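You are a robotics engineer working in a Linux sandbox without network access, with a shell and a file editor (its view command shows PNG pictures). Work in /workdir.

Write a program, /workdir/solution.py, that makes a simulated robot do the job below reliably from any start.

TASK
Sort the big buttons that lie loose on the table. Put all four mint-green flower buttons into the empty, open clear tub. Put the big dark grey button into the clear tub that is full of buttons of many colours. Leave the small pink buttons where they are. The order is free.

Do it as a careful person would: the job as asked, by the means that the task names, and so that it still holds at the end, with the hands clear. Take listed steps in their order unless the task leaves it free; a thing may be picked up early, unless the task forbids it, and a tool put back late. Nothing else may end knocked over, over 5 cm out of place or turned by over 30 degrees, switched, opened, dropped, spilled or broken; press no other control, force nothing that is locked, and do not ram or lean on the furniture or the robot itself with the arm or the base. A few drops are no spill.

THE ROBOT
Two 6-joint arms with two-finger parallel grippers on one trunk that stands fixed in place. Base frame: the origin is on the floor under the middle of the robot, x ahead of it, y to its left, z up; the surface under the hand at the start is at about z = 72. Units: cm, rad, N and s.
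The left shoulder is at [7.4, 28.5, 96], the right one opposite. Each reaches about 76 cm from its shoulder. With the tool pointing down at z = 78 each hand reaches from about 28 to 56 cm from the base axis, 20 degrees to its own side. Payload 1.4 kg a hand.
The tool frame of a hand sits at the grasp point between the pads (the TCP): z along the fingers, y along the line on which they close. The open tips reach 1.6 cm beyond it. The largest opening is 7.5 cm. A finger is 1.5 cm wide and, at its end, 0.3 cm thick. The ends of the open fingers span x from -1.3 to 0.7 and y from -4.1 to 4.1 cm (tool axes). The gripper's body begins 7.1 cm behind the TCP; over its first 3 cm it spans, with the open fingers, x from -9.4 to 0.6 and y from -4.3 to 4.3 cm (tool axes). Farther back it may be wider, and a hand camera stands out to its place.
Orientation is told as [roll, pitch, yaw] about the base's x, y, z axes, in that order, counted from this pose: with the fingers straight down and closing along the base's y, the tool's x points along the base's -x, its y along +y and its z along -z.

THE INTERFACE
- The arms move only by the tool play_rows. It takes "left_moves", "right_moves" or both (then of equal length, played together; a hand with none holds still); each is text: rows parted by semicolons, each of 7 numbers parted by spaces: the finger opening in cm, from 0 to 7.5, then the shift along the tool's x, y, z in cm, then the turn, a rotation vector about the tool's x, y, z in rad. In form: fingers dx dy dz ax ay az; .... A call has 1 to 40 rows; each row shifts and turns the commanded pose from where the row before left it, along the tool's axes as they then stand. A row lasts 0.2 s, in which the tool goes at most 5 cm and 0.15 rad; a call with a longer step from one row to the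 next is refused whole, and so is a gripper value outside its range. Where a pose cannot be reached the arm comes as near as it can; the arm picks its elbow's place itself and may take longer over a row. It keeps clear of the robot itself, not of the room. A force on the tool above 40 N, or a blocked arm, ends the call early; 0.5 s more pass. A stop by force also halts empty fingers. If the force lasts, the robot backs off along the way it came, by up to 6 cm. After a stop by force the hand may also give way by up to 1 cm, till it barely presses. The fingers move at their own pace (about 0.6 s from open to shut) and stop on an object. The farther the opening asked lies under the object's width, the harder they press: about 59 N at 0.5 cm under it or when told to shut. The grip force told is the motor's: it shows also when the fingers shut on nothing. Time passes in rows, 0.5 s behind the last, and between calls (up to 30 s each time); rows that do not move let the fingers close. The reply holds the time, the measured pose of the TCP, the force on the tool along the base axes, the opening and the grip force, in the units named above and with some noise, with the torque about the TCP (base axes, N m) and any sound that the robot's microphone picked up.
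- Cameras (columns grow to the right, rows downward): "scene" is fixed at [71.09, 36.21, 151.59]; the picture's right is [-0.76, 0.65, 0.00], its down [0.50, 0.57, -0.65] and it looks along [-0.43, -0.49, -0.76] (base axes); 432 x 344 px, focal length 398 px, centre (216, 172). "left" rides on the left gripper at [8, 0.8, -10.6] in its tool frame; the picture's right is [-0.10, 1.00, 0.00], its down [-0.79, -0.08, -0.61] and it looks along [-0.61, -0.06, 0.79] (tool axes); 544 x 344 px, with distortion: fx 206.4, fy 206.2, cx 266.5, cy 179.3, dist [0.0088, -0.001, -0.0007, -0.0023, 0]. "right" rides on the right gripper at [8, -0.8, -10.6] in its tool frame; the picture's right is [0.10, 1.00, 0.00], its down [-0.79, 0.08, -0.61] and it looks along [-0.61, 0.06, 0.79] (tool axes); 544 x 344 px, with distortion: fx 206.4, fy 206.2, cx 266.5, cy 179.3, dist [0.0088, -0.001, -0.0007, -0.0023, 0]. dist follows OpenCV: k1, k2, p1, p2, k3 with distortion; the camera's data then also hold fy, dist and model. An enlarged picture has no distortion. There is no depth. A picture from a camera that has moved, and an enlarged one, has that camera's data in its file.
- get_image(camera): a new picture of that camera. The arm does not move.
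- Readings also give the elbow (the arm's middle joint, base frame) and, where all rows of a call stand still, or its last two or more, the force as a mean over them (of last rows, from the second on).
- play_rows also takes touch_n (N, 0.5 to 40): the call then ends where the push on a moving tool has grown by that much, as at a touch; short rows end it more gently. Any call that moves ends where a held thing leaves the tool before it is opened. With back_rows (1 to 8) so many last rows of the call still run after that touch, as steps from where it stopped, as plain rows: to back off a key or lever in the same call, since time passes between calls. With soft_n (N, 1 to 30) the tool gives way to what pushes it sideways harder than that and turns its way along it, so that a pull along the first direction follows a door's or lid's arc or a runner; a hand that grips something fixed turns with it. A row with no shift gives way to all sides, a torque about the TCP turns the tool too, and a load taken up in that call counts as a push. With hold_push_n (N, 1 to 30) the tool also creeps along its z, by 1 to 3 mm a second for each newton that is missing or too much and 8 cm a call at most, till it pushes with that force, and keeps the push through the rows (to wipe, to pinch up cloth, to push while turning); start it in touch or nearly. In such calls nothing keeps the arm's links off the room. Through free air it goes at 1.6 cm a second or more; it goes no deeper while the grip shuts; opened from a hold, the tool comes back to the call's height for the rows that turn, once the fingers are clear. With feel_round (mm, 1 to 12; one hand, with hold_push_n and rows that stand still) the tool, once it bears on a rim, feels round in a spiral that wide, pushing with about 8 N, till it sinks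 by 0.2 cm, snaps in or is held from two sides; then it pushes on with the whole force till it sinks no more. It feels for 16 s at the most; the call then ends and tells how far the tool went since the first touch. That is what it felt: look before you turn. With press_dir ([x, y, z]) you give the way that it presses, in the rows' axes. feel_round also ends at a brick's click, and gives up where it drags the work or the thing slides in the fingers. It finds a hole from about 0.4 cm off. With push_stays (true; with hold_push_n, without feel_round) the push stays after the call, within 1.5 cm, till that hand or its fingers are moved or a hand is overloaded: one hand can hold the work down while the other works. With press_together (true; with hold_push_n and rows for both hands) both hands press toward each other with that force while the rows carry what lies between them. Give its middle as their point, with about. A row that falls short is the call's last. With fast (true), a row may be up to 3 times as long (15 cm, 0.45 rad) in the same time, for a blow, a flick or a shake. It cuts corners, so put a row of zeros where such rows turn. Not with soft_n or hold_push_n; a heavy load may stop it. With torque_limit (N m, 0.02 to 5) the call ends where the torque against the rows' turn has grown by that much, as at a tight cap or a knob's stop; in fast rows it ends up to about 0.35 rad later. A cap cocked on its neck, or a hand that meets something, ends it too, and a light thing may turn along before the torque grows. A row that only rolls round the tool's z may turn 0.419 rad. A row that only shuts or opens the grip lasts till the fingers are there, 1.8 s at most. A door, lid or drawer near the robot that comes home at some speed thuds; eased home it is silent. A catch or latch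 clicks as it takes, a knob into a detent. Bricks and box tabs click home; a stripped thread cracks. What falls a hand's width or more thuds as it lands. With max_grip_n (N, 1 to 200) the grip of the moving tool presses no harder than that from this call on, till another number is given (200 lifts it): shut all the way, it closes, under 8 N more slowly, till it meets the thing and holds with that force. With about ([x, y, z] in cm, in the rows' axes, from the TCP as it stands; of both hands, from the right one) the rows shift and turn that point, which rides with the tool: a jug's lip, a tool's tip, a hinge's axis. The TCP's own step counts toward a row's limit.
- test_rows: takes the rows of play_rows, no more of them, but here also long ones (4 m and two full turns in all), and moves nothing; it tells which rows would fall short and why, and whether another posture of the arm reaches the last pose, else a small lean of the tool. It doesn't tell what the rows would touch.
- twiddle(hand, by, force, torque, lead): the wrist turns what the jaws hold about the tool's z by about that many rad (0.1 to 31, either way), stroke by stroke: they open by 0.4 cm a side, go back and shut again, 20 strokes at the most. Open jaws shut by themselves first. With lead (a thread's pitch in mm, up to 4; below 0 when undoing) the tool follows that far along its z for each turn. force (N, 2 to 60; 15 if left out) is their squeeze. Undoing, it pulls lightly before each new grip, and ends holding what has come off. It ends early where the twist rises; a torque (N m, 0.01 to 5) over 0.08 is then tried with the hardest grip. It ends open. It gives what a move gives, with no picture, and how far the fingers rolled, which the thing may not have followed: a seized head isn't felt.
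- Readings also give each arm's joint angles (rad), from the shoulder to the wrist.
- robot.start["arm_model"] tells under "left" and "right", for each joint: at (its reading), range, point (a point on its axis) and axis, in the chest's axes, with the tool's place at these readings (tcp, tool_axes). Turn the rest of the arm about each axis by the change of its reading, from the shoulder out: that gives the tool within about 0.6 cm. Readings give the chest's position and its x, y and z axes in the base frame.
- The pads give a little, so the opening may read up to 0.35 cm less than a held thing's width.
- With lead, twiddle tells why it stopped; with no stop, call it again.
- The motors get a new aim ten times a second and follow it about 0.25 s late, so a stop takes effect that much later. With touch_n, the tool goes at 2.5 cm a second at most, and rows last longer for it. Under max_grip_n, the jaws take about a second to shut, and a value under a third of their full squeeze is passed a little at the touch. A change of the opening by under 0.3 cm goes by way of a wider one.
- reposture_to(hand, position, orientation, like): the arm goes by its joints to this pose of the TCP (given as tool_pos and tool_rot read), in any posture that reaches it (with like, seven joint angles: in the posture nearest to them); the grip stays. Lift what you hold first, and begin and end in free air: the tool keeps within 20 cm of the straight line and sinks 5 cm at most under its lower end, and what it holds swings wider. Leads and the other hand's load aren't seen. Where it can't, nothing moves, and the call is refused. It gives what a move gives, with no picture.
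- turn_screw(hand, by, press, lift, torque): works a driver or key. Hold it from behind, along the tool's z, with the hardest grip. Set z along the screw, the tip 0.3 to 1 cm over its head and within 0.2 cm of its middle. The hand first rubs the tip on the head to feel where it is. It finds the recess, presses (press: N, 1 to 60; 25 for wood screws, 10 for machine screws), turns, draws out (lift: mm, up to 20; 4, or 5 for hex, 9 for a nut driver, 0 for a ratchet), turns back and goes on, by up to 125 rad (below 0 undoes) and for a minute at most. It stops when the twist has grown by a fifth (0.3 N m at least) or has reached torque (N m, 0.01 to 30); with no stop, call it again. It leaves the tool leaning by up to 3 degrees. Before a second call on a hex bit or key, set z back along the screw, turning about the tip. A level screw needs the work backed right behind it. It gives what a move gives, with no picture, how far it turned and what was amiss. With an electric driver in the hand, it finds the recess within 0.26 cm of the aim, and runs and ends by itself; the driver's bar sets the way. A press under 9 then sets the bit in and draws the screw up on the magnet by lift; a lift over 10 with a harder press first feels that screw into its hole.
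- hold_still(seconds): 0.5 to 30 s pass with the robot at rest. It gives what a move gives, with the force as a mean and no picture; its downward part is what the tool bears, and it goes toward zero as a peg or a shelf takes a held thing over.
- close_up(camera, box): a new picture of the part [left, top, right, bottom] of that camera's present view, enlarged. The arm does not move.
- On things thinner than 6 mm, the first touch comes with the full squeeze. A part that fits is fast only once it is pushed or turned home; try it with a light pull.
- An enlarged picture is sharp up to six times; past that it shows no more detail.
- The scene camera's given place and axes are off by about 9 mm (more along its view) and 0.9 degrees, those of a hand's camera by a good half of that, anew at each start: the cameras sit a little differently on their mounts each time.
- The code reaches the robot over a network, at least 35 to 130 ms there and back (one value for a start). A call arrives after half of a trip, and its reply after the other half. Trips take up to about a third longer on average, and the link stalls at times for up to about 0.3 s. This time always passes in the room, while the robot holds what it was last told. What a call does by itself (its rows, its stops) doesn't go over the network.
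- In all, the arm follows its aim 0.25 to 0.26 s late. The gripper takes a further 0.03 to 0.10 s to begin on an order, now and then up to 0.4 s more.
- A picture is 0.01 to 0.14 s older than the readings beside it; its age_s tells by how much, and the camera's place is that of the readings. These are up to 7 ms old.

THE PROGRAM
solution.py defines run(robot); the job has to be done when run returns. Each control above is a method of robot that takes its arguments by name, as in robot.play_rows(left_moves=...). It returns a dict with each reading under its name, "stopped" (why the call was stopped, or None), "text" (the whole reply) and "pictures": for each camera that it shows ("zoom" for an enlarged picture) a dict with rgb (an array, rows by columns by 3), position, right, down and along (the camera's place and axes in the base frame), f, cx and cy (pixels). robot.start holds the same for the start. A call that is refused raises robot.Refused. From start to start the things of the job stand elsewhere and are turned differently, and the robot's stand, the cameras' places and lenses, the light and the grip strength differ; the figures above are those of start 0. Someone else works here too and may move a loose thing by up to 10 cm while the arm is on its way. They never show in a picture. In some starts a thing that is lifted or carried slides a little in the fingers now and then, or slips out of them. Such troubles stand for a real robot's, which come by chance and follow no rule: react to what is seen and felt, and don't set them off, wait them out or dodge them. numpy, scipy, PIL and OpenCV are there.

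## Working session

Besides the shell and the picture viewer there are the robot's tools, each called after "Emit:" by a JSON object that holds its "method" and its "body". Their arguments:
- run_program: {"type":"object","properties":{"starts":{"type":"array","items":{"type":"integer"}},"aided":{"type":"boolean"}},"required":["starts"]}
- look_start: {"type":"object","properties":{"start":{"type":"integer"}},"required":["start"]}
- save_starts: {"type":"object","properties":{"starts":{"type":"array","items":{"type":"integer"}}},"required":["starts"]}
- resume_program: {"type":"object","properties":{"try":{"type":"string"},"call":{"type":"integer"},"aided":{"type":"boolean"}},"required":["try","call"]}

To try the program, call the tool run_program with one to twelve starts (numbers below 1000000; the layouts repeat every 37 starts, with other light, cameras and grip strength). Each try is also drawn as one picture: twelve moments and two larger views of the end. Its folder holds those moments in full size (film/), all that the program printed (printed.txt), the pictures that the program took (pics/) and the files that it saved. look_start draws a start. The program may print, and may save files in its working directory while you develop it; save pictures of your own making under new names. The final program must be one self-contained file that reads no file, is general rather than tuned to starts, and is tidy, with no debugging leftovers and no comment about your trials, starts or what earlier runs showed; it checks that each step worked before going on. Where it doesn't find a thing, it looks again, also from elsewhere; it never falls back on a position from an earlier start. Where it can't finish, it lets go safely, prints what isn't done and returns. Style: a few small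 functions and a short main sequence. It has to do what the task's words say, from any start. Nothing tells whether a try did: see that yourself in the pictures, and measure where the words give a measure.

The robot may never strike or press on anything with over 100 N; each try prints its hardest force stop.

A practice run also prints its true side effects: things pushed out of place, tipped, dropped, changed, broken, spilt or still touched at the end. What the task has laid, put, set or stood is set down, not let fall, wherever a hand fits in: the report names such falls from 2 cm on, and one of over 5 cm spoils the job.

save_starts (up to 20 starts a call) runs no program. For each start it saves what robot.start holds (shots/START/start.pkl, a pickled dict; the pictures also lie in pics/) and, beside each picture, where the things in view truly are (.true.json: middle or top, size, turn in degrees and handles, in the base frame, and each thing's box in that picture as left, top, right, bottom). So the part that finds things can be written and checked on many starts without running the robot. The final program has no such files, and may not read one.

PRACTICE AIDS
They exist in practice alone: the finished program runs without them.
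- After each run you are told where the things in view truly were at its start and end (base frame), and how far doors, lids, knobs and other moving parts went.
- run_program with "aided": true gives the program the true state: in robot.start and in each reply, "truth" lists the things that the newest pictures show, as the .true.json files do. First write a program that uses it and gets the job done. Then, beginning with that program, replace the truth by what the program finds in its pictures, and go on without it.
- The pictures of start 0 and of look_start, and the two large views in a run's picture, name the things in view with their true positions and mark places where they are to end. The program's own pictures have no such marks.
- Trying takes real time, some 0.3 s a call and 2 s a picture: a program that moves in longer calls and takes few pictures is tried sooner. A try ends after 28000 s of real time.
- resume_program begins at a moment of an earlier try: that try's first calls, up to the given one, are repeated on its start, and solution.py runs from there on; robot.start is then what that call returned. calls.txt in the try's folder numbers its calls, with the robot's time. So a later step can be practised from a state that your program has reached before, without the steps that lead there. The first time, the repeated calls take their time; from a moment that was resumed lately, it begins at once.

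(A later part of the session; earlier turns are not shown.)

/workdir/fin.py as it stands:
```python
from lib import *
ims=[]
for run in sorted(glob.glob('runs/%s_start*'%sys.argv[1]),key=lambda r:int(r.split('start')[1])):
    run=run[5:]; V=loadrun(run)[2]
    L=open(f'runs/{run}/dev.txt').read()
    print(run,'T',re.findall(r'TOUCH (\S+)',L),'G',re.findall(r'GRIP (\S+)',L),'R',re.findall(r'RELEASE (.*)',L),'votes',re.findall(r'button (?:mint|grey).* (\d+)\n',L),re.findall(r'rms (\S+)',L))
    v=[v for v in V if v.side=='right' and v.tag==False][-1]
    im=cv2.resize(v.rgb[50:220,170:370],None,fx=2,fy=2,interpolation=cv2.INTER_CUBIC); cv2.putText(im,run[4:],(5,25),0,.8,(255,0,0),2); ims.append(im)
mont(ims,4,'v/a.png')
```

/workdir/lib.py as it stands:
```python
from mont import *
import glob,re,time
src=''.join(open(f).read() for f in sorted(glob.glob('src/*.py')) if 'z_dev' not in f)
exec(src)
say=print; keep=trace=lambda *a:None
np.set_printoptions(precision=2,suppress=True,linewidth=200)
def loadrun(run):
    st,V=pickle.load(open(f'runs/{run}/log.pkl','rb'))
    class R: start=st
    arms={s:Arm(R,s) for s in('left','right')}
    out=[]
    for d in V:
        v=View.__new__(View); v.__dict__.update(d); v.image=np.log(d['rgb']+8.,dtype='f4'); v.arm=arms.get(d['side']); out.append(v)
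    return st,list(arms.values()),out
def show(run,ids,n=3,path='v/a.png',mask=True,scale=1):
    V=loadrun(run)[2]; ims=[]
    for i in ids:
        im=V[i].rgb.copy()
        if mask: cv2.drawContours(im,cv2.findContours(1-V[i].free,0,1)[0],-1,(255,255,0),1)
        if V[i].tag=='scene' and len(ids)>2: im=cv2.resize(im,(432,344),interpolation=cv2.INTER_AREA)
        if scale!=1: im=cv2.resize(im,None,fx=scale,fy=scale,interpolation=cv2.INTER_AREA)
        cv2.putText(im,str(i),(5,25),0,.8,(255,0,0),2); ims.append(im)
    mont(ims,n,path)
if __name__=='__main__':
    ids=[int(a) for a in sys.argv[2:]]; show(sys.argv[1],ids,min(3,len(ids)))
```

```bash
cd /workdir && cat src/a_head.py src/b_vision.py src/c_arm.py
```

```text
"""Sort the loose big buttons: mint flowers into the empty tub, the grey one into the full tub.

Lengths are in cm and angles in rad. Places are in the base frame unless said otherwise,
and a "height" is that of the fingertips above the table.
"""
from collections import Counter, namedtuple
from contextlib import contextmanager, suppress
from itertools import count, product

import cv2
import numpy as np
from scipy import ndimage
from scipy.cluster.hierarchy import fclusterdata
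from scipy.optimize import least_squares

Shape = namedtuple("Shape", "rim floor height filled_to")
Tub = namedtuple("Tub", "shape xy angle fit speckle")
Button = namedtuple("Button", "kind xy area")
Aim = namedtuple("Aim", "xy heading tilt")

TABLE = 72.0
BUTTON_Z = TABLE + 0.2
AREA = np.array([[10.0, -58.0], [70.0, 48.0]])      # the part of the table that the arms reach
PLATE_X = 15.5                                      # the front of the plate that carries the arms
WANTED = {"grey": 1, "mint": 4}
ROUNDS = 9
BUTTON_AREA = {"mint": 2.1, "grey": 2.5, "pink": 1.0}
TUB_SHAPE = {"mint": Shape(rim=(10.9, 7.9), floor=(9.1, 6.1), height=4.0, filled_to=0.2),
             "grey": Shape(rim=(14.5, 9.3), floor=(12.6, 7.4), height=4.6, filled_to=1.3)}

TRAVEL_HEIGHT = 7.0
TILTS = (-0.45, -0.3, -0.15, 0, 0.15, 0.23, 0.3, 0.38, 0.45, 0.53, 0.6, 0.67)
STILL = np.zeros(6)
OPENING = 3.1
RELEASE_OPENING = 2.45
TIP_Z = 1.6
# Cross sections of a finger: distance from its tip, tool x of its sloping edge, thickness.
FINGER = [(0, -0.55, 0.25), (0.5, -1.0, 0.3), (2.6, -2.85, 0.65), (3.4, -3.55, 1.0), (4.0, -4.1, 1.25),
          (4.6, -4.65, 1.5), (5.2, -5.3, 1.8), (5.8, -6.3, 2.1), (6.8, -9.4, 2.6)]
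FINGER_BACK = 0.6                                   # tool x of its straight edge

# Likely errors of the joint readings, and of the cameras' told turn and place.
JOINT_ERROR = [0.02, 0.04, 0.04, 0.06, 0.04, 0.06]
HAND_CAMERA_ERROR = [0.007] * 3 + [0.35] * 3
SCENE_CAMERA_ERROR = [0.012] * 3 + [0.8] * 3


class Trouble(Exception):
    """A step did not work out."""


def turn(vector):
    return cv2.Rodrigues(np.array(vector, float))[0]


def turn_vector(matrix):
    return cv2.Rodrigues(np.array(matrix[:3, :3]))[0].ravel()


def frame(rotation, position):
    matrix = np.eye(4)
    matrix[:3, :3], matrix[:3, 3] = rotation, position
    return matrix


def carried(pose, points):
    return np.asarray(points) @ pose[:3, :3].T + pose[:3, 3]


def distance(a, b=0):
    return np.linalg.norm(np.subtract(a, b), axis=-1)


def around(xy, radius):
    return np.array([np.subtract(xy, radius), np.add(xy, radius)])


def nearest(things, xy, within):
    return min((t for t in things if distance(t.xy, xy) < within), key=lambda t: distance(t.xy, xy), default=None)


def outline_distance(xy, size, angle):
    """Signed distance from a tub's rounded outline about the origin; negative inside."""
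    corner = 0.19 * size[1]
    beyond = np.abs(xy @ turn([0, 0, angle])[:2, :2]) - np.divide(size, 2) + corner
    return distance(np.maximum(beyond, 0)) + np.minimum(beyond.max(-1), 0) - corner


def finger_points(opening, sides=(-1, 1)):
    """Points on the fingers, in the tool frame."""
    return np.array([[x, side * (opening / 2 + out), TIP_Z - up]
                     for side in sides for up, front, thickness in FINGER
                     for x in np.linspace(front, FINGER_BACK, 4) for out in (0, thickness)])


def tool_pose(aim, height):
    """The pose with the fingertips over aim.xy, their line level, leaning by aim.tilt along the heading."""
    rotation = turn([0, 0, aim.heading]) @ turn([0, np.pi - aim.tilt, 0])
    pinch = [np.clip(aim.tilt, -0.5, 0.5), 0, TIP_Z]
    way_up = rotation[:, 2] / rotation[2, 2] if aim.tilt < 0 else np.array([0, 0, 1])
    return frame(rotation, [*aim.xy, TABLE] + way_up * height - rotation @ pinch)


# ---------------------------------------------------------------- seeing

class View:
    """An undistorted picture, in log brightness, with the camera that took it."""

    def __init__(self, picture):
        self.told_pose = frame(np.transpose([picture[k] for k in ("right", "down", "along")]), picture["position"])
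        self.pose = self.told_pose
        self.lens = np.array([[picture["f"], 0, picture["cx"]],
                              [0, picture.get("fy", picture["f"]), picture["cy"]], [0, 0, 1]])
        rgb = np.ascontiguousarray(picture["rgb"])
        if "dist" in picture:
            maps = cv2.initUndistortRectifyMap(self.lens, np.array(picture["dist"], float), None,
                                               self.lens, rgb.shape[1::-1], cv2.CV_32FC1)
            rgb = cv2.remap(rgb, *maps, cv2.INTER_CUBIC, borderMode=cv2.BORDER_REPLICATE)
        self.image = np.log(rgb + 8.0, dtype=np.float32)
        self.free = np.ones(rgb.shape[:2], np.uint8)
        self.arm = self.joints = None

    def pixel(self, points):
        rays = carried(np.linalg.inv(self.pose), points) @ self.lens.T
        return rays[..., :2] / np.maximum(rays[..., 2:], 1e-3)

    def on_table(self, pixels):
        rays = np.c_[pixels, np.ones(len(pixels))] @ (self.pose[:3, :3] @ np.linalg.inv(self.lens)).T
        return self.pose[:2, 3] + rays[:, :2] * (BUTTON_Z - self.pose[2, 3]) / rays[:, 2:]

    def hide(self, points):
        hull = cv2.convexHull(np.int32(np.clip(self.pixel(points), -9999, 9999)))
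        cv2.fillConvexPoly(self.free, hull, 0)

    def plan(self, box, z, cell):
        """The box of the level plane at z as seen from above, and which of its cells are in sight."""
        x, y = np.meshgrid(*(np.arange(low, high, cell) for low, high in np.transpose(box)))
        pixels = np.float32(np.clip(self.pixel(np.dstack([x, y, np.full_like(x, z)])), -9, 9999))
        image = cv2.remap(self.image, pixels, None, cv2.INTER_LINEAR, borderMode=cv2.BORDER_REPLICATE)
        return image, cv2.remap(self.free, pixels, None, cv2.INTER_NEAREST) > 0


def blur(image, sigma):
    return cv2.GaussianBlur(np.float32(image), (0, 0), sigma)


def sharp_scene(robot, zoom=2.5):
    """The scene camera's view, pieced together from enlarged pictures where it shows the work area."""
    view = View(robot.get_image(camera="scene")["pictures"]["scene"])
    size = np.array(view.free.shape[::-1])
    area = view.pixel([[x, y, TABLE] for x, y in product(*np.linspace(*(AREA + [[6], [-6]]), 20).T)])
    view.image = cv2.resize(view.image, None, fx=zoom, fy=zoom, interpolation=cv2.INTER_CUBIC)
    view.free = np.ones(view.image.shape[:2], np.uint8)
    view.lens = [[zoom, 0, (zoom - 1) / 2], [0, zoom, (zoom - 1) / 2], [0, 0, 1]] @ view.lens
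    for corner in product(np.linspace(0, 1 - 1 / zoom, 3), repeat=2):
        low, high = np.round(size * corner), np.round(size * corner + size / zoom)
        if ((area > low) & (area < high)).all(1).any():
            tile = View(robot.close_up(camera="scene", box=[int(v) for v in (*low, *high)])["pictures"]["zoom"])
            fade = np.minimum(ndimage.distance_transform_cdt(np.pad(tile.free[3:-3, 3:-3], 3)) / 30, 1)
            image, fade = (cv2.warpPerspective(np.float32(part), view.lens @ np.linalg.inv(tile.lens),
                                               view.free.shape[::-1]) for part in (tile.image, fade))
            bright = (fade > 0.5) & (image[..., 1] >= np.median(tile.image[..., 1]))
            image += np.median((view.image - image)[bright], axis=0)
            view.image += fade[..., None] * (image - view.image)
    return view


def contrast(view, box, cell):
    """The table from above, as each colour's difference from the table's own."""
    image, seen = view.plan(box, BUTTON_Z, cell)
    if not seen.any():
        return 0 * image, seen
    plain = ndimage.minimum_filter(seen, 2 * int(0.4 / cell) + 1)
    step = int(0.8 / cell)
    closest = ndimage.distance_transform_edt(~plain[::step, ::step], return_distances=False, return_indices=True)
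    table = ndimage.median_filter(blur(image, 1.5)[::step, ::step][tuple(closest)], (9, 9, 1))
    return blur(image - cv2.resize(table, seen.shape[::-1]), 0.8), seen


def round_patches(mask, cell):
    """The middle and the area of each roughly round patch of the mask."""
    disc = cv2.getStructuringElement(cv2.MORPH_ELLIPSE, (int(0.45 / cell) | 1,) * 2)
    mask = ndimage.binary_fill_holes(cv2.morphologyEx(np.uint8(mask), cv2.MORPH_CLOSE, disc))
    mask = cv2.morphologyEx(np.uint8(mask), cv2.MORPH_OPEN, disc)
    for contour in cv2.findContours(mask, cv2.RETR_EXTERNAL, cv2.CHAIN_APPROX_SIMPLE)[0]:
        m = cv2.moments(cv2.convexHull(contour))
        if np.hypot(m["mu20"] - m["mu02"], 2 * m["mu11"]) < 0.3 * (m["mu20"] + m["mu02"]):
            yield np.array([m["m10"], m["m01"]]) / m["m00"] * cell, ((np.sqrt(m["m00"]) + 0.6) * cell) ** 2


def find_buttons(view, box=AREA, cell=0.1):
    """Round patches of a button's colour and size that stand out from plain surroundings."""
    change, seen = contrast(view, box, cell)
    red, green, blue = np.moveaxis(change, 2, 0)
    dark, tint = -change.mean(2), np.ptp(change, axis=2)
    odd = seen & ((tint > 0.25) | (dark > 0.8))
    xy = np.dstack(np.indices(seen.shape)[::-1]) * cell
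    found = []
    for kind, strength, levels in (("pink", red - green, (0.5, 0.25)),
                                   ("mint", np.minimum(green - red, 1.6 * (blue - red)), (0.3, 0.2, 0.12, 0.07)),
                                   ("grey", dark - 3 * np.maximum(np.abs(green - red) - 0.15, 0), (1, 0.75, 0.5, 0.3))):
        patches = [(abs(np.log(area / BUTTON_AREA[kind])), middle, area, level) for level in levels
                   for middle, area in round_patches((strength > level) & seen, cell)]
        for wrong_size, middle, area, level in sorted(patches, key=lambda patch: patch[0]):
            if wrong_size < 0.4 and not nearest(found, box[0] + middle, 1.0):
                away = distance(xy, middle)
                ring, core = (away > 1.3) & (away < 2.2), np.percentile(strength[away < 0.7], 70)
                if seen[away < 0.8].all() and core > 1.6 * levels[-1] and \
                        (odd | seen & (strength > 0.6 * core))[ring].mean() < 0.3:
                    found.append(Button(kind, box[0] + middle, area))
    return found


def edges(view, box, z, cell):
    """Edges in the plane at z, as (cos, sin) of twice their normal's angle, and how speckled each place is."""
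    image, seen = view.plan(box, z, cell)
    layers = np.dstack([blur(image.mean(2), 0.06 / cell), blur(image[..., 0] - image[..., 1], 0.12 / cell)])
    dy, dx = np.gradient(layers, cell, axis=(0, 1))
    tensor = np.dstack([(dx * dx - dy * dy).sum(2), 2 * (dx * dy).sum(2), (dx * dx + dy * dy).sum(2)])
    seen = ndimage.minimum_filter(seen, 2 * int(0.4 / cell) + 1)
    tensor = blur(tensor * seen[..., None], 0.1 / cell)
    grain = 4 * np.percentile(tensor[..., 2][seen], 35) + 0.002 if seen.any() else 1
    wide = blur(tensor, 0.2 / cell)
    speckle = wide[..., 2] - np.hypot(wide[..., 0], wide[..., 1])
    return tensor[..., :2] / (tensor[..., 2:] + grain), speckle / (wide[..., 2] + 4 * grain)


def clutter(view, xy, radius, cell):
    """How thickly sharp edges, which shadows do not have, lie on the table around the button at xy."""
    image, seen = view.plan(around(xy, radius), BUTTON_Z, cell)
    sharp = np.abs(blur(image.mean(2), 0.8) - blur(image.mean(2), 2)) > 0.016
    away = distance(np.dstack(np.indices(seen.shape)) * cell, radius)
    return blur(sharp & ndimage.minimum_filter(seen, 13) & (away > 1.6), 0.4 / cell)


def match_outline(field, size, angle, cell):
    """How well the edges in field follow the outline, for each place of its middle."""
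    steps = np.arange(-int(9 / cell), int(9 / cell) + 1) * cell
    away = outline_distance(np.dstack(np.meshgrid(steps, steps)), size, angle)
    ny, nx = np.gradient(away, cell)
    weight = np.exp(-(away / 0.16) ** 2)
    return sum(cv2.filter2D(field[..., i].copy(), -1, weight * part / weight.sum(), borderType=cv2.BORDER_CONSTANT)
               for i, part in enumerate([nx * nx - ny * ny, 2 * nx * ny]))


def find_tubs(view, shape, box=AREA, cell=0.2):
    """Places where the picture shows a rim of this shape above its floor."""
    rim, _ = edges(view, box, TABLE + shape.height - 0.1, cell / 2)
    floor, speckle = edges(view, box, TABLE + 0.1, cell / 2)
    rim, floor, speckle = (blur(field, 0.7)[::2, ::2] for field in (rim, floor, speckle))
    angles = np.radians(np.arange(0, 180, 4))
    fits = np.dstack([match_outline(rim, shape.rim, a, cell) + match_outline(floor, shape.floor, a, cell)
                      for a in angles]) / 2
    best = fits.max(2)
    xy = box[0] + np.dstack(np.indices(best.shape)[::-1]) * cell
    tubs = []
    for peak in zip(*np.nonzero((best == ndimage.maximum_filter(best, int(8 / cell))) & (best > 0.25))):
        angle = angles[fits[peak].argmax()]
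        inside = outline_distance(xy - xy[peak], shape.floor, angle) < -0.8
        tubs.append(Tub(shape, xy[peak], angle, best[peak], speckle[inside].mean()))
    return tubs


def find_fingertips(views):
    """The fingertips' corners in the tool frame, and the pixels where one hand's pictures show them."""
    brightness = np.percentile([view.image.mean(2) for view in views], 70, axis=0)
    corners = np.array([[FINGER_BACK - 0.05, side * (OPENING / 2 + 0.12), TIP_Z - 0.02] for side in (-1, 1)])
    view, pixels = views[0], []
    for u, v in np.int32(view.pixel(carried(view.arm.true_pose(view.joints), corners))) - 20:
        window = cv2.resize(np.exp(brightness[v:v + 40, u:u + 40]), None, fx=5, fy=5, interpolation=cv2.INTER_CUBIC)
        rows, columns = np.nonzero(window < np.percentile(window, [3, 60]).mean())
        pixels.append([u + columns[rows < rows.min() + 5].mean() / 5 - 0.4, v + rows.min() / 5 - 0.5])
    return corners, np.array(pixels)


# ---------------------------------------------------------------- moving

class Arm:
    """One arm with its hand camera; poses are true ones, that is corrected by the calibration."""

    MOVING = [0, 1, 3, 4, 5, 6]

    def __init__(self, robot, side):
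        self.robot, self.side, self.outward = robot, side, 1 if side == "left" else -1
        model = {key: np.array(value, float) for key, value in robot.start["arm_model"][side].items()}
        chest = frame(np.transpose(robot.start["chest axes"]), robot.start["chest position"])
        self.axes = model["axis"][self.MOVING] @ chest[:3, :3].T
        self.points = carried(chest, model["point"][self.MOVING])
        self.shoulder = self.points[0, :2]
        self.rest, self.limits = model["at"][self.MOVING], model["range"][self.MOVING].T
        self.rest_pose = chest @ frame(model["tool_axes"].T, model["tcp"])
        self.offsets, self.mount, self.sag = np.zeros(6), np.eye(4), 0.0
        self.grip, self.picked_at = OPENING, None
        self.read(robot.start)
        self.camera = carried(np.linalg.inv(self.pose), robot.start["pictures"][side]["position"])

    def forward(self, joints, jacobian=False):
        pose, columns = np.eye(4), []
        for axis, point, angle in zip(self.axes, self.points, joints - self.rest):
            columns.append((pose[:3, :3] @ axis, carried(pose, point)))
            rotation = turn(axis * angle)
            pose = pose @ frame(rotation, point - rotation @ point)
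        pose = pose @ self.rest_pose
        if not jacobian:
            return pose
        axes, points = np.swapaxes(columns, 0, 1)
        return pose, np.c_[np.cross(axes, pose[:3, 3] - points) / 20, axes].T

    def inverse(self, goal, joints):
        """The joint angles near the given ones that reach the goal, or None."""
        for _ in range(30):
            pose, jacobian = self.forward(joints, jacobian=True)
            miss = np.r_[(goal - pose)[:3, 3] / 20, turn_vector(goal[:3, :3] @ pose[:3, :3].T)]
            if distance(miss) < 3e-4:
                return joints
            step = np.linalg.solve(jacobian.T @ jacobian + 1e-3 * np.eye(6), jacobian.T @ miss)
            joints = joints + step / max(1, 2 * np.abs(step).max())
        return None

    def true_pose(self, joints):
        return frame(np.eye(3), [0, 0, -self.sag]) @ self.forward(joints + self.offsets)

    def bearing(self, xy):
        return np.arctan2(*(xy - self.shoulder)[::-1])

    def posture(self, aim, height, margin=0.0):
        """The joint readings at the aim, or None where they are not this far within their limits."""
        goal = frame(np.eye(3), [0, 0, self.sag]) @ tool_pose(aim, height)
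        joints = self.inverse(goal, np.r_[self.bearing(aim.xy) * self.axes[0, 2], 0.7, 1.7, 0.7, 1.57, 0])
        if joints is None:
            return None
        joints = joints - self.offsets
        low = self.limits[0] + margin * np.array([1, 1, 3.5, 1, 1, 1])      # keep the elbow bent
        return joints if ((joints > low) & (joints < self.limits[1] - margin)).all() else None

    def read(self, reply):
        roll, pitch, yaw = reply[self.side + "_tool_rot"]
        rotation = turn([0, 0, yaw]) @ turn([0, pitch, 0]) @ turn([roll, 0, 0]) @ turn([0, np.pi, 0])
        told = np.array(reply[self.side + "_joint angles"])[self.MOVING]
        exact = self.inverse(frame(rotation, reply[self.side + "_tool_pos"]), told)
        self.joints = told if exact is None else exact
        self.width = reply[self.side + "_gripper_width"]

    @property
    def pose(self):
        return self.true_pose(self.joints)

    @property
    def height(self):
        return carried(self.pose, finger_points(self.width))[:, 2].min() - TABLE

    @property
    def holds(self):
        return self.grip == 0 and self.width > 0.15

    def rows(self, aim, height, step, start=None):
        """Rows that swing the joints evenly to the aim while the height changes steadily."""
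        ends = [self.joints if start is None else start, self.posture(aim, height)]
        if ends[1] is None:
            raise Trouble(f"the {self.side} arm cannot reach {np.round(aim.xy)}")
        levels = [self.true_pose(joints)[2, 3] for joints in ends]
        for points in count(2):
            path = [frame(np.eye(3), [0, 0, z - self.true_pose(joints)[2, 3]]) @ self.forward(joints)
                    for joints, z in zip(np.linspace(*ends, points), np.linspace(*levels, points))]
            rows = np.array([[*move[:3, 3], *turn_vector(move)] for move in np.linalg.solve(path[:-1], path[1:])])
            if distance(rows[:, :3]).max() <= step and distance(rows[:, 3:]).max() <= 0.14:
                return list(rows)

    def text(self, rows):
        return {self.side + "_moves": "; ".join(" ".join(f"{v:.4f}" for v in (self.grip, *row)) for row in rows)}

    def play(self, rows, **options):
        """Play the rows and come to rest; tells whether nothing stopped them."""
        rows = [*rows, STILL]
        for first in range(0, len(rows), 40):
            reply = self.robot.play_rows(**self.text(rows[first:first + 40]), **options)
            self.read(reply)
            trace(self, rows, reply, options)  #D
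            if reply["stopped"]:
                return False
        return True

    def move(self, aim, height, step=3.5):
        self.last_aim = aim, height  #D
        return self.play(self.rows(aim, height, step))

    def press(self, rows):
        """Play the rows while the hand sinks, about 0.3 cm a row, until it rests lightly on something."""
        return self.play(rows, hold_push_n=4, press_dir=(-self.forward(self.joints)[2, :3]).tolist())

    def lower(self, aim, height):
        """Sink to the height, steering onto the aim; tells whether something held the hand up first."""
        self.last_aim = aim, height  #D
        stalled = -3        # the joints' friction takes up the first rows
        for _ in range(36):
            before = self.height
            if before < height + 0.3 or stalled >= (8 if before > 0.9 else 4):
                break
            rows = self.rows(aim, before, 1.0) if before > 0.9 and stalled <= 0 else [STILL]
            rows += [STILL] * int(np.clip(2 * (before - max(height, 0) - 2), 0, 4))
            self.press(rows)
            stalled = stalled + len(rows) + 1 if self.height > before - 0.12 else 0
        return self.height >= height + 0.3

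    def shift_up(self, rise):
        steps = int(rise) + 1
        self.play([np.r_[self.forward(self.joints)[2, :3] * rise / steps, 0, 0, 0]] * steps)

    def pinch(self):
        self.grip = 0
        self.press([STILL] * 3)

    def open(self, opening):
        self.grip = opening
        if not any(self.play([STILL]) for _ in range(3)):
            raise Trouble(f"the {self.side} fingers are blocked")

    def rise(self, height=TRAVEL_HEIGHT):
        for _ in range(4):
            if self.height < height - 1.0:
                self.shift_up(height - self.height)

    def travel(self, aim, height=TRAVEL_HEIGHT):
        self.rise()
        if not self.move(aim, height):
            raise Trouble(f"the {self.side} arm was stopped on its way")
        self.play([STILL] * 8)      # the soft links settle later than the readings do

    def can_go(self, aim, *heights):
        """Whether the arm gets to the aim at these heights in turn, well clear of its limits and its body."""
        postures = [self.posture(aim, height, margin=0.14) for height in heights]
        if any(posture is None for posture in postures):
            return False
        rows = [row for height, start in zip(heights, [None, *postures]) for row in self.rows(aim, height, 5, start)]
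        return len(rows) <= 40 and "would fall short" not in self.robot.test_rows(**self.text(rows))["text"]

    def correct(self, view):
        in_hand = np.linalg.solve(self.forward(view.joints), view.told_pose)
        view.pose = self.true_pose(view.joints) @ self.mount @ in_hand

    def look(self, close=False):
        """A view from the hand, or an enlarged one of the fingertips, with the gripper masked out."""
        if close:
            view = View(self.robot.close_up(camera=self.side, box=[160, 62, 374, 197])["pictures"]["zoom"])
        else:
            view = View(self.robot.get_image(camera=self.side)["pictures"][self.side])
        view.arm, view.joints = self, self.joints
        self.correct(view)
        for side in (-1, 1):
            view.hide(carried(self.pose, finger_points(self.width, [side])))
        view.hide(carried(self.pose, list(product((-9.4, FINGER_BACK), (-5, 5), (-5.6, -12)))))
        keep(view, close)  #D
        return view
```

```bash
cd /workdir && cat src/d_calib.py src/e_table.py
```

```text
# ---------------------------------------------------------------- surveying

def park(arm):
    arm.travel(Aim(np.array([21.0, 46.0 * arm.outward]), 0.8 * arm.outward, 0.0), 24.0)


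def sweep(arm, shift):
    """Pictures of the arm's half of the table, from varied postures."""
    views = []
    for x, y, height, heading, tilt in ((31, 38, 24, 0, 0), (41, 32, 21, 0, 0.3), (38, 24, 14, 1.3, 0),
                                        (32, 8, 20, 0.7, 0), (28, 8, 24, -0.3, 0), (46, 10, 17, -0.3, 0.35),
                                        (35, 12, 16, -1.8, 0), (31, 20, 10, -0.4, 0.1)):
        aim = Aim(shift + [x, y * arm.outward], heading * arm.outward, tilt)
        if arm.posture(aim, height) is not None and arm.move(aim, height):
            views.append(arm.look())
    park(arm)
    return views


def plain_sightings(view):
    """The buttons that the view shows at not too flat an angle."""
    height = view.pose[2, 3] - TABLE
    return [b for b in find_buttons(view) if distance(b.xy, view.pose[:2, 3]) < 1.9 * height]


def calibrate(arms, scene, views):
    """Fit joint offsets and camera mounts so that all pictures agree on the buttons and show the fingertips right.

    Corrects the arms and the views in place and returns the scene camera's correction.
    """
    views = [scene, *views]
    sightings = [plain_sightings(view) for view in views]
    pixels = [view.pixel(np.reshape([[*b.xy, BUTTON_Z] for b in seen], (-1, 3)))
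              for view, seen in zip(views, sightings)]
    kinds = [100 * list(BUTTON_AREA).index(b.kind) for seen in sightings for b in seen]
    if len(kinds) < 8:
        raise Trouble("too few buttons are in sight")
    spread = np.array([0.1 + (view.arm is not None) * 0.006 * distance([*b.xy, TABLE], view.pose[:3, 3]) ** 2
                       / (view.pose[2, 3] - TABLE) for view, seen in zip(views, sightings) for b in seen])
    own = [[view for view in views if view.arm is arm] for arm in arms]
    tips = [(group[0], *find_fingertips(group)) for group in own if group]
    likely = np.array(SCENE_CAMERA_ERROR + (JOINT_ERROR + HAND_CAMERA_ERROR) * len(arms))

    def places(unknowns):
        errors = (unknowns * likely).reshape(-1, 6)
        scene.pose = scene.told_pose @ frame(turn(errors[0, :3]), errors[0, 3:])
        for arm, offsets, mount in zip(arms, errors[1::2], errors[2::2]):
            arm.offsets, arm.mount = offsets, frame(turn(mount[:3]), mount[3:])
        for view in views[1:]:
            view.arm.correct(view)
        return np.vstack([view.on_table(seen) for view, seen in zip(views, pixels)])

    def misfit(unknowns, average, slack):
        xy = places(unknowns)
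        apart = (xy - average @ xy) / (spread[:, None] * slack)
        fingers = [view.pixel(carried(view.arm.true_pose(view.joints), corners)) - seen
                   for view, corners, seen in tips]
        apart /= (1 + distance(apart)[:, None] ** 2 / 4) ** 0.35       # outliers count less
        return np.r_[apart.ravel(), np.ravel(fingers) / 0.4, unknowns]

    unknowns = np.zeros(len(likely))
    for gap in (7, 5, 3.5, 2.5, 2, 1.5, 1.5):
        groups = fclusterdata(np.c_[places(unknowns), kinds], gap, "distance", method="average")
        weights = (groups[:, None] == groups) / spread ** 2
        unknowns = least_squares(misfit, unknowns, args=(weights / weights.sum(1)[:, None], gap / 1.5), max_nfev=12).x
    say('calib n', len(kinds), 'groups', sorted(Counter(groups).values()), 'rms', np.std(misfit(unknowns, weights / weights.sum(1)[:, None], 1)[:2 * len(kinds)]), 'x', unknowns.round(1))  #D
    places(unknowns)
    return np.linalg.solve(scene.told_pose, scene.pose)


class Table:
    """Where the two tubs and the loose buttons were last seen."""

    def __init__(self, robot, arms):
        self.robot, self.arms = robot, arms
        self.tubs, self.buttons = {}, []
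        self.tried, self.placed = [], {kind: [] for kind in WANTED}
        self.scene_error = np.eye(4)

    @property
    def missing(self):
        return +Counter({kind: WANTED[kind] - len(spots) for kind, spots in self.placed.items()})

    def survey(self, shift):
        """Look over the whole table with all cameras, the hands' viewpoints shifted by this much."""
        scene = self.scene()
        views = [view for arm in self.arms for view in sweep(arm, shift)]
        if len(self.tubs) < len(WANTED):
            self.scene_error = calibrate(self.arms, scene, views)
        for kind in WANTED:
            if kind in self.tubs:
                self.follow_tub(kind, scene, *views)
            else:
                self.identify_tub(kind, [scene, *views])
        self.list_buttons([scene, *views])

    def scene(self):
        for arm in self.arms:
            park(arm)
        view = sharp_scene(self.robot)
        view.pose = view.told_pose @ self.scene_error
        keep(view, 'scene')  #D
        return view

    def identify_tub(self, kind, views):
        """Go and look at likely places; lids and the closed tub with its contents fail the second look."""
        def suits(tub):
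            return tub.fit > 0.33 and tub.speckle > 0.35 if kind == "grey" else tub.fit > 0.45 and tub.speckle < 0.12

        checked = []
        for view in views:
            for guess in sorted(filter(suits, find_tubs(view, TUB_SHAPE[kind])), key=lambda tub: -tub.fit)[:3]:
                arm = self.arms[0 if guess.xy[1] > 0 else 1]
                aim = first_possible(arm, [Aim(guess.xy, arm.bearing(guess.xy), tilt) for tilt in (0, 0.3, 0.6)], 12)
                say('tub guess', kind, guess[1:])  #D
                if aim and not nearest(checked, guess.xy, 1.5):
                    checked.append(guess)
                    arm.travel(aim, 12)
                    tub = nearest(find_tubs(arm.look(), guess.shape, around(guess.xy, 14)), guess.xy, 1.5)
                    say('tub check', kind, tub and tub[1:])  #D
                    park(arm)
                    if tub and suits(tub):
                        self.tubs[kind] = tub
                        return
        raise Trouble(f"the tub for the {kind} buttons was not found")

    def follow_tub(self, kind, *views):
        """Find a known tub again, on more evidence if it has moved; tells whether the views show it."""
        old = self.tubs[kind]
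        seen = [tub for view in views for tub in find_tubs(view, old.shape, around(old.xy, 20))
                if tub.fit > 0.3 and distance(tub.xy, old.xy) < 12 and (tub.speckle > 0.33) == (kind == "grey")]
        say('follow', kind, old.xy, [(tub.xy, round(float(tub.fit), 2), round(float(tub.speckle), 2)) for tub in seen])  #D

        def evidence(tub):
            return sum(other.fit for other in [*seen, old._replace(fit=0.4)] if distance(other.xy, tub.xy) < 1.3)

        seen_well = [tub for tub in seen if evidence(tub) > 0.66]
        self.tubs[kind] = max(seen_well, key=lambda tub: evidence(tub) + tub.fit, default=old)
        return bool(seen_well)

    def is_loose(self, button):
        return all(outline_distance(button.xy - tub.xy, tub.shape.floor, tub.angle) > tub.shape.filled_to
                   for tub in self.tubs.values())

    def list_buttons(self, views):
        """The loose buttons that more than one view shows, the best attested first."""
        seen = [button for view in views for button in plain_sightings(view) if self.is_loose(button)]
        votes = [sum(b.kind == button.kind and distance(b.xy, button.xy) < 1.0 for b in seen) for button in seen]
        self.buttons = []
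        for vote, button in sorted(zip(votes, seen), key=lambda pair: -pair[0]):
            if vote > 1 and not nearest(self.buttons, button.xy, 1.4):
                self.buttons.append(button)
                say('button', button.kind, button.xy, round(button.area, 1), vote)  #D

    def jobs(self, arm):
        """The buttons still to be sorted that this arm reaches better than the other, along with their tub."""
        def reach(arm, button):
            return max(distance(button.xy, arm.shoulder), distance(self.tubs[button.kind].xy, arm.shoulder) + 5)

        buttons = [button for kind, number in self.missing.items()
                   for button in [b for b in self.buttons if b.kind == kind][:number]
                   if arm is min(self.arms, key=lambda arm: reach(arm, button))]
        return sorted(buttons, key=lambda button: distance(button.xy, arm.shoulder))
```

```bash
cd /workdir && cat src/f_main.py; cat build.py
```

```text
# ---------------------------------------------------------------- planning

def stances(arm, xy):
    return [Aim(xy, arm.bearing(xy) + swing, tilt) for swing in np.linspace(-1.9, 1.9, 21) for tilt in TILTS]


def first_possible(arm, aims, *heights):
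    return next((aim for aim in aims if arm.can_go(aim, *heights)), None)


def shortfall(gaps, wanted):
    return max(0.0, wanted - np.min(gaps)) ** 2


def awkwardness(arm, aim):
    """Cost of leaning or swinging the hand, of stretching the arm and of coming near the robot's body."""
    pose = tool_pose(aim, 0)
    hand = carried(pose, [[9, 2, -11], [9, -2, -11], [-9.4, 4.5, -8], [-9.4, -4.5, -8]])
    stretch = distance(carried(pose, [0, 0, -24]), arm.points[1])
    return (1.5 * abs(aim.tilt) + 3 * aim.tilt ** 2 + 0.25 * abs(aim.heading - arm.bearing(aim.xy))
            + 0.3 * shortfall(hand[:, 0], PLATE_X) + 0.4 * shortfall(carried(pose, arm.camera)[0], PLATE_X + 3)
            + 0.06 * shortfall(45, stretch))


def tub_gaps(points, tub, inside):
    """How far each point keeps from the tub's wall, coming from above."""
    out = outline_distance(points[:, :2] - tub.xy, tub.shape.rim, tub.angle)
    above = points[:, 2] - TABLE - tub.shape.height
    return np.maximum(above, -out - 0.3 + 0.22 * np.minimum(above, 0) if inside else out)


def hiddenness(arm, aim, tubs):
    """Cost of a tub's wall coming between the hand's camera and the button."""
    line = np.linspace([*aim.xy, BUTTON_Z], carried(tool_pose(aim, 1), arm.camera), 40)
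    return sum(min(5 * shortfall(tub_gaps(line, tub, inside=False), 1.0), 3) for tub in tubs)


def plan_grasp(arm, button, table, view=None):
    """An aim not yet tried that keeps the button in sight and the fingers clear of tubs, buttons and clutter."""
    fingers = np.vstack([finger_points(OPENING), finger_points(2.0)])
    others = [b for b in table.buttons if 1.0 < distance(b.xy, button.xy) < 5]
    failed = [aim for aim in table.tried if distance(aim.xy, button.xy) < 1.0]
    crowded = clutter(view, button.xy, 6, 0.1) if view else np.zeros((120, 120))

    def cost(aim):
        points = carried(tool_pose(aim, 0), fingers)
        tips = points[points[:, 2] < TABLE + 0.8, :2]
        return (awkwardness(arm, aim) + hiddenness(arm, aim, table.tubs.values()) + 150 * shortfall(0.3, aim.tilt) ** 2
                + 6 * crowded.T[tuple(np.int32((tips - button.xy + 6) / 0.1).T)].max()
                + sum(abs(aim.heading - old.heading) + 2 * abs(aim.tilt - old.tilt) < 0.5 for old in failed)
                + sum(4 * shortfall(tub_gaps(points, tub, inside=False), 1.4) for tub in table.tubs.values())
                + sum(6 * shortfall(distance(tips, b.xy) - np.sqrt(BUTTON_AREA[b.kind] / np.pi), 1.0) for b in others))

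    aim = first_possible(arm, sorted(stances(arm, button.xy), key=cost), TRAVEL_HEIGHT, 0)
    if aim is None:
        raise Trouble(f"a {button.kind} button is out of reach")
    say('grasp plan', aim.xy, 'swing', aim.heading - arm.bearing(aim.xy), 'tilt', aim.tilt, 'cost', cost(aim))  #D
    return aim


def plan_release(arm, tub, taken):
    """The aim that keeps the fingers clearest of the tub's wall and of the taken spots, given from its middle."""
    fingers = finger_points(RELEASE_OPENING)

    def cost(aim):
        points = carried(tool_pose(aim, tub.shape.filled_to + 0.3), fingers)
        return (awkwardness(arm, aim) + 2 * shortfall(tub_gaps(points, tub, inside=True), 1.8)
                + 0.02 * distance(aim.xy, tub.xy)
                + sum(0.4 * shortfall(distance(tub.xy + spot, aim.xy), 2) for spot in taken))

    grid = np.array(list(product(np.linspace(-2.8, 2.8, 9), np.linspace(-1.5, 1.5, 5))))
    aims = [aim for spot in grid @ turn([0, 0, -tub.angle])[:2, :2] for aim in stances(arm, tub.xy + spot)]
    aim = first_possible(arm, sorted(aims, key=cost), TRAVEL_HEIGHT, tub.shape.filled_to)
    if aim is None:
        raise Trouble("a tub is out of reach")
    say('release plan', aim.xy - tub.xy, 'swing', aim.heading - arm.bearing(aim.xy), 'tilt', aim.tilt, 'cost', cost(aim), 'gap', tub_gaps(carried(tool_pose(aim, tub.shape.filled_to + 0.3), fingers), tub, True).min())  #D
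    return aim


# ---------------------------------------------------------------- doing

def hover(arm, button, table):
    """Bring the hand over the button as it lies now, turned for the grasp."""
    aim = plan_grasp(arm, button, table)
    for _ in range(4):
        arm.travel(aim)
        view = arm.look()
        for kind, tub in table.tubs.items():
            if distance(tub.xy, button.xy) < 20:
                table.follow_tub(kind, view)
        seen = list(filter(table.is_loose, find_buttons(view, around(button.xy, 16))))
        say('sight', button.xy, [(b.kind, b.xy - button.xy, round(b.area, 2)) for b in seen])  #D
        table.buttons = seen + [b for b in table.buttons if b is not button and not nearest(seen, b.xy, 1.5)]
        expected, button = button, nearest([b for b in seen if b.kind == button.kind], button.xy, 12)
        if button is None:
            table.tried.append(aim)
            raise Trouble(f"a {expected.kind} button is not where it was")
        aim = plan_grasp(arm, button, table, view)
        if distance(button.xy, expected.xy) < 2:
            arm.travel(aim)
            return button, aim
    raise Trouble("a button keeps changing its place")


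def straddle(arm, button, aim):
    """Set the open fingertips on the table on either side of the button."""
    def place_in(*views):
        for view in views:
            arm.correct(view)
            seen = find_buttons(view, around(button.xy, 6), cell=0.05)
            say('sight', button.xy, [(b.kind, b.xy - button.xy, round(b.area, 2)) for b in seen])  #D
            found = nearest([b for b in seen if b.kind == button.kind], button.xy, 1.8)
            if found:
                return found.xy
        raise Trouble(f"no {button.kind} button is under the fingers")

    if arm.lower(aim, 2.0):
        raise Trouble("the fingers met something above the table")
    from_above = arm.look(close=True)
    aim = aim._replace(xy=place_in(from_above))
    pad = 1 - 0.8 * max(aim.tilt, 0)        # less of a leaning fingertip reaches down to the button
    for tolerance in (0.25, 0.3, 0.3, 0.35, 0.45):
        arm.lower(aim, -1.5)
        say('TOUCH', arm.height, 'sag', arm.sag)  #D
        arm.sag += arm.height
        xy = place_in(arm.look(close=True), from_above)     # down here the fingers' shadow may hide the button
        drift = (arm.pose - tool_pose(aim, 0))[:2, 3]
        along, across = np.abs((aim.xy + drift - xy) @ turn([0, 0, aim.heading])[:2, :2])
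        say('MISS', np.array([along, across]), 'drift', drift)  #D
        if along < tolerance * pad and across < 0.5:
            return aim
        arm.rise(2.8)
        aim = aim._replace(xy=xy - 0.6 * drift)
    raise Trouble("the fingers did not come to rest beside the button")


def pick(arm, button, table):
    """Pinch the button by its edge and lift it."""
    arm.grip, arm.sag = OPENING, np.clip(arm.sag, 0, 0.6)
    button, aim = hover(arm, button, table)
    table.tried.append(aim)
    arm.picked_at = straddle(arm, button, aim)
    arm.pinch()
    say('GRIP', arm.width)  #D
    if not (arm.holds and arm.move(arm.picked_at, TRAVEL_HEIGHT, step=1.2) and arm.holds):
        raise Trouble(f"a {button.kind} button was not held")
    table.buttons = [b for b in table.buttons if b is not button]


def check_tub(arm, kind, table):
    """Look for the tub, also with the scene camera if the hand's leaves doubt; tells how far it has moved."""
    expected, view = table.tubs[kind], arm.look()
    if not table.follow_tub(kind, view) and not table.follow_tub(kind, view, table.scene()):
        raise Trouble(f"the tub for the {kind} buttons is not where it was")
    return distance(table.tubs[kind].xy, expected.xy)


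def place(arm, kind, table):
    """Set the held button down in its tub."""
    aim = plan_release(arm, table.tubs[kind], table.placed[kind])
    for _ in range(4):
        arm.travel(aim)
        shift = check_tub(arm, kind, table)
        aim = plan_release(arm, table.tubs[kind], table.placed[kind])
        if shift < 2:
            break
    tub = table.tubs[kind]
    arm.travel(aim)
    if arm.lower(aim, tub.shape.filled_to + 0.5):
        arm.shift_up(1.0)       # fingers that open under load would drag the tub
    say('RELEASE', arm.height)  #D
    if arm.height > tub.shape.filled_to + 1.6 or not arm.holds:
        raise Trouble(f"a {kind} button did not get down into its tub")
    arm.open(RELEASE_OPENING)
    arm.move(aim, TRAVEL_HEIGHT, step=0.8)
    check_tub(arm, kind, table)
    if table.is_loose(aim):
        raise Trouble(f"a {kind} button was set down beside its tub")
    table.placed[kind].append(aim.xy - tub.xy)


def let_go(arm):
    """Set a held button back where it lay, and lift the open hand clear."""
    if arm.holds:
        arm.rise()
        arm.move(arm.picked_at, TRAVEL_HEIGHT)
        arm.lower(arm.picked_at, 0.3)
    if arm.grip == 0:
        arm.open(RELEASE_OPENING)
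    arm.rise()


@contextmanager
def attempt(robot, arms):
    """Carry on after a step that fails, with these hands empty and clear of the table."""
    try:
        yield
    except (Trouble, robot.Refused) as trouble:
        print(f"A step failed: {trouble}.")
        say('TROUBLE', trouble)  #D
        for arm in arms:
            with suppress(Trouble, robot.Refused):
                let_go(arm)


def run(robot):
    arms = [Arm(robot, side) for side in ("left", "right")]
    table = Table(robot, arms)
    for number in range(ROUNDS):
        with attempt(robot, arms):
            table.survey(shift=3 * np.sin([2 * number, 4 * number]))
            for arm in arms:
                for button in table.jobs(arm):
                    with attempt(robot, [arm]):
                        pick(arm, button, table)
                        place(arm, button.kind, table)
                park(arm)
        if not table.missing:
            print("All big buttons are in their tubs.")
            return
    print(f"Not done. Buttons not set down in their tubs: {dict(table.missing)}.")


import sys,glob
final='final' in sys.argv
files=[f for f in sorted(glob.glob('src/*.py')) if not(final and 'z_dev' in f)]
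s=''.join(open(f).read() for f in files)
if final: s=''.join(l for l in s.splitlines(True) if not l.rstrip().endswith('#D')).rstrip()+'\n'
open('solution.py','w').write(s); compile(s,'s','exec'); print(len(s.splitlines()),'lines')
```

```bash
cd /workdir && for s in 38 39 41 49 54 57; do echo == $s; grep -E "STRESS|TROUBLE|GRIP 0" runs/018_start$s/dev.txt; done; grep -E "TROUBLE|grasp plan|release plan|GRIP" runs/018_start38/dev.txt | tail -12; python3 fin.py 018 | head -60; ls runs/018_start38 runs/018_start38/film | head -40
```

```text
== 38
[138] STRESS grey [37.27 11.3 ] grey 2.23 radial 0.75 d 36.44
[192] STRESS mint [ 29.04 -24.72] mint 2.16 radial 0.70 d 23.66
[240] STRESS mint [28.94 10.36] grey 2.78 radial -0.99 d 46.43
[288] STRESS mint [25.12 17.5 ] grey 2.49 radial -0.53 d 51.21
[337] STRESS mint [48.31  7.27] grey 12.69 radial -0.00 d 56.40
[360] STRESS done
[536] GRIP 0.00
[536] TROUBLE a mint button was not held
[576] GRIP 0.00
[576] TROUBLE a mint button was not held
[906] TROUBLE no mint button is under the fingers
[1024] TROUBLE the fingers met something above the table
[1137] TROUBLE the fingers met something above the table
== 39
[127] STRESS grey [33.11 -1.79] grey 2.43 radial 0.99 d 41.78
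[172] TROUBLE no mint button is under the fingers
[212] STRESS mint [29.29 -3.58] grey 2.47 radial -0.69 d 35.21
[256] STRESS mint [34.39  6.65] grey 2.28 radial 0.59 d 46.35
[306] STRESS mint [36.14 18.24] grey 6.61 radial 1.00 d 56.87
[329] STRESS done
[434] TROUBLE no grey button is under the fingers
== 41
[143] STRESS grey [47.33  6.48] grey 2.56 radial 0.93 d 47.56
[213] STRESS mint [ 34.87 -13.99] mint 2.55 radial 0.93 d 33.01
[262] STRESS mint [32.37  3.79] grey 2.53 radial -0.99 d 42.86
[311] STRESS mint [40.4  -1.11] grey 2.21 radial -0.51 d 44.92
[362] STRESS mint [58.43 -6.97] grey 18.56 radial 0.28 d 57.27
[386] STRESS done
[626] TROUBLE the fingers met something above the table
[656] GRIP 0.00
[656] TROUBLE a mint button was not held
== 49
[130] STRESS grey [40.68 -4.77] grey 2.29 radial 0.98 d 49.09
[199] STRESS mint [33.99 13.83] grey 2.49 radial 0.70 d 52.00
[247] STRESS mint [ 37.3  -21.46] mint 2.71 radial -1.00 d 32.43
[295] STRESS mint [ 39.09 -26.31] mint 2.23 radial -0.64 d 33.29
[346] STRESS mint [39.95 15.8 ] grey 5.80 radial 0.94 d 57.01
[370] STRESS done
[477] TROUBLE no grey button is under the fingers
== 54
[130] STRESS grey [33.73  1.84] grey 2.80 radial 0.82 d 39.51
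[200] STRESS mint [ 48.31 -19.92] mint 2.30 radial 0.89 d 43.50
[248] STRESS mint [ 32.97 -21.07] mint 2.37 radial -1.00 d 28.42
[308] STRESS mint [ 38.22 -11.02] mint 2.59 radial 0.16 d 37.40
[357] GRIP 0.00
[357] TROUBLE a mint button was not held
[360] STRESS done
== 57
[136] STRESS grey [45.84 11.84] grey 2.28 radial 0.89 d 43.77
[209] STRESS mint [27.37 -9.43] mint 2.15 radial 0.62 d 29.68
[256] STRESS mint [30.74  3.6 ] grey 2.11 radial -0.99 d 41.74
[304] STRESS mint [25.44 10.16] grey 2.48 radial -0.68 d 44.63
[354] STRESS mint [59.86 -6.99] grey 25.43 radial 0.22 d 58.58
[375] STRESS done
[559] GRIP 0.00
[559] TROUBLE a mint button was not held
[623] GRIP 0.00
[623] TROUBLE a mint button was not held
[735] GRIP 0.00
[735] TROUBLE a mint button was not held
[1000] grasp plan [27.17  8.05] swing -0.19 tilt 0.67 cost 8.50
[1008] grasp plan [27.73 10.78] swing -0.19 tilt 0.60 cost 25.47
[1012] grasp plan [27.71 10.88] swing -0.19 tilt 0.60 cost 23.92
[1024] TROUBLE the fingers met something above the table
[1118] grasp plan [27.49 10.5 ] swing -0.19 tilt 0.67 cost 15.82
[1126] grasp plan [27.78 10.87] swing -0.19 tilt 0.67 cost 16.37
[1137] TROUBLE the fingers met something above the table
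[1232] grasp plan [27.49 10.49] swing -0.19 tilt 0.60 cost 8.53
[1241] grasp plan [27.74 10.81] swing -0.19 tilt 0.67 cost 10.13
[1269] GRIP 1.57
[1271] release plan [-1.19 -0.74] swing -1.14 tilt 0.38 cost 2.64 gap 1.12
[1280] release plan [-1.19 -0.74] swing -1.14 tilt 0.38 cost 2.78 gap 1.12
018_start38 T ['0.26', '-0.02', '0.35', '-0.03', '0.10', '-0.15', '0.68', '-0.00', '0.45', '0.37', '-0.01', '0.37', '-0.03', '0.01', '0.39', '-0.01', '-0.33', '1.42', '0.25', '-0.01'] G ['1.59', '1.53', '1.57', '1.57', '1.56', '1.59', '0.00', '0.00', '1.53', '1.53', '1.53', '1.57'] R ['2.01', '0.88', '0.66', '0.85', '0.92'] votes ['12', '9', '8', '8', '6', '11', '9', '7', '7', '6', '8', '6', '2', '6', '5'] ['0.35']
018_start39 T ['-0.09', '0.14', '0.00', '0.15', '-0.16', '0.30', '-0.04', '-0.05', '0.30', '-0.02', '0.21', '-0.07', '0.07', '-0.02', '0.36'] G ['1.65', '1.56', '1.54', '1.54', '1.56', '1.58', '1.54', '1.54', '1.58'] R ['0.81', '0.86', '0.99', '0.76', '1.66'] votes ['11', '7', '7', '6', '5', '12', '10', '9', '9', '7', '10'] ['0.34']
018_start41 T ['0.16', '0.58', '-0.04', '-0.16', '0.01', '0.08', '0.19', '0.42', '-0.01', '0.13', '0.22', '-0.03', '0.08', '0.00'] G ['1.57', '1.57', '1.51', '1.57', '1.51', '1.57', '1.57', '0.00', '1.51', '1.51', '1.54'] R ['1.75', '0.60', '0.80', '0.66', '0.69'] votes ['13', '11', '8', '8', '7', '12', '9', '8', '8', '7', '7', '7'] ['0.29']
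018_start49 T ['0.10', '0.52', '0.01', '-0.22', '-0.18', '0.04', '0.06', '0.15', '-0.01', '0.29', '0.36', '-0.03', '0.30', '-0.04'] G ['1.59', '1.54', '1.51', '1.59', '1.59', '1.51', '1.57', '1.59', '1.54', '1.59'] R ['0.92', '0.95', '2.06', '0.93', '0.74'] votes ['10', '9', '7', '7', '5', '12', '9', '9', '9', '8'] ['0.40']
018_start54 T ['-0.11', '0.01', '-0.02', '-0.04', '0.07', '-0.01', '0.19', '0.33', '0.02', '-0.10', '0.02', '-0.13', '-0.00', '-0.10', '-0.09', '-0.00'] G ['1.63', '1.57', '1.52', '1.53', '0.00', '1.63', '1.56', '1.53', '1.57', '1.57'] R ['1.92', '0.96', '0.97', '0.57', '0.63'] votes ['10', '8', '6', '6', '5', '11', '8', '8', '8', '5'] ['0.38']
018_start57 T ['-0.11', '0.34', '-0.00', '-0.11', '-0.02', '-0.06', '0.10', '0.45', '-0.04', '-0.27', '0.01', '0.00', '-0.02', '0.41', '-0.03', '-0.37', '-0.00', '0.14', '-0.05', '-0.16', '-0.02', '0.07', '0.02', '0.00'] G ['1.60', '1.57', '1.57', '1.57', '1.57', '1.60', '0.00', '0.00', '1.57', '0.00', '1.54', '1.57', '1.54'] R ['1.92', '0.97', '0.82', '0.82', '1.23'] votes ['13', '12', '11', '7', '7', '12', '11', '9', '9', '8', '10', '8', '6'] ['0.40']
runs/018_start38:
calls.txt
dev.txt
film
film.png
log.pkl
pics
printed.txt
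solution.py

runs/018_start38/film:
00_0s.png
01_49s.png
02_89s.png
03_147s.png
04_232s.png
05_358s.png
06_497s.png
07_682s.png
08_827s.png
09_974s.png
10_1115s.png
11_1304s.png
```

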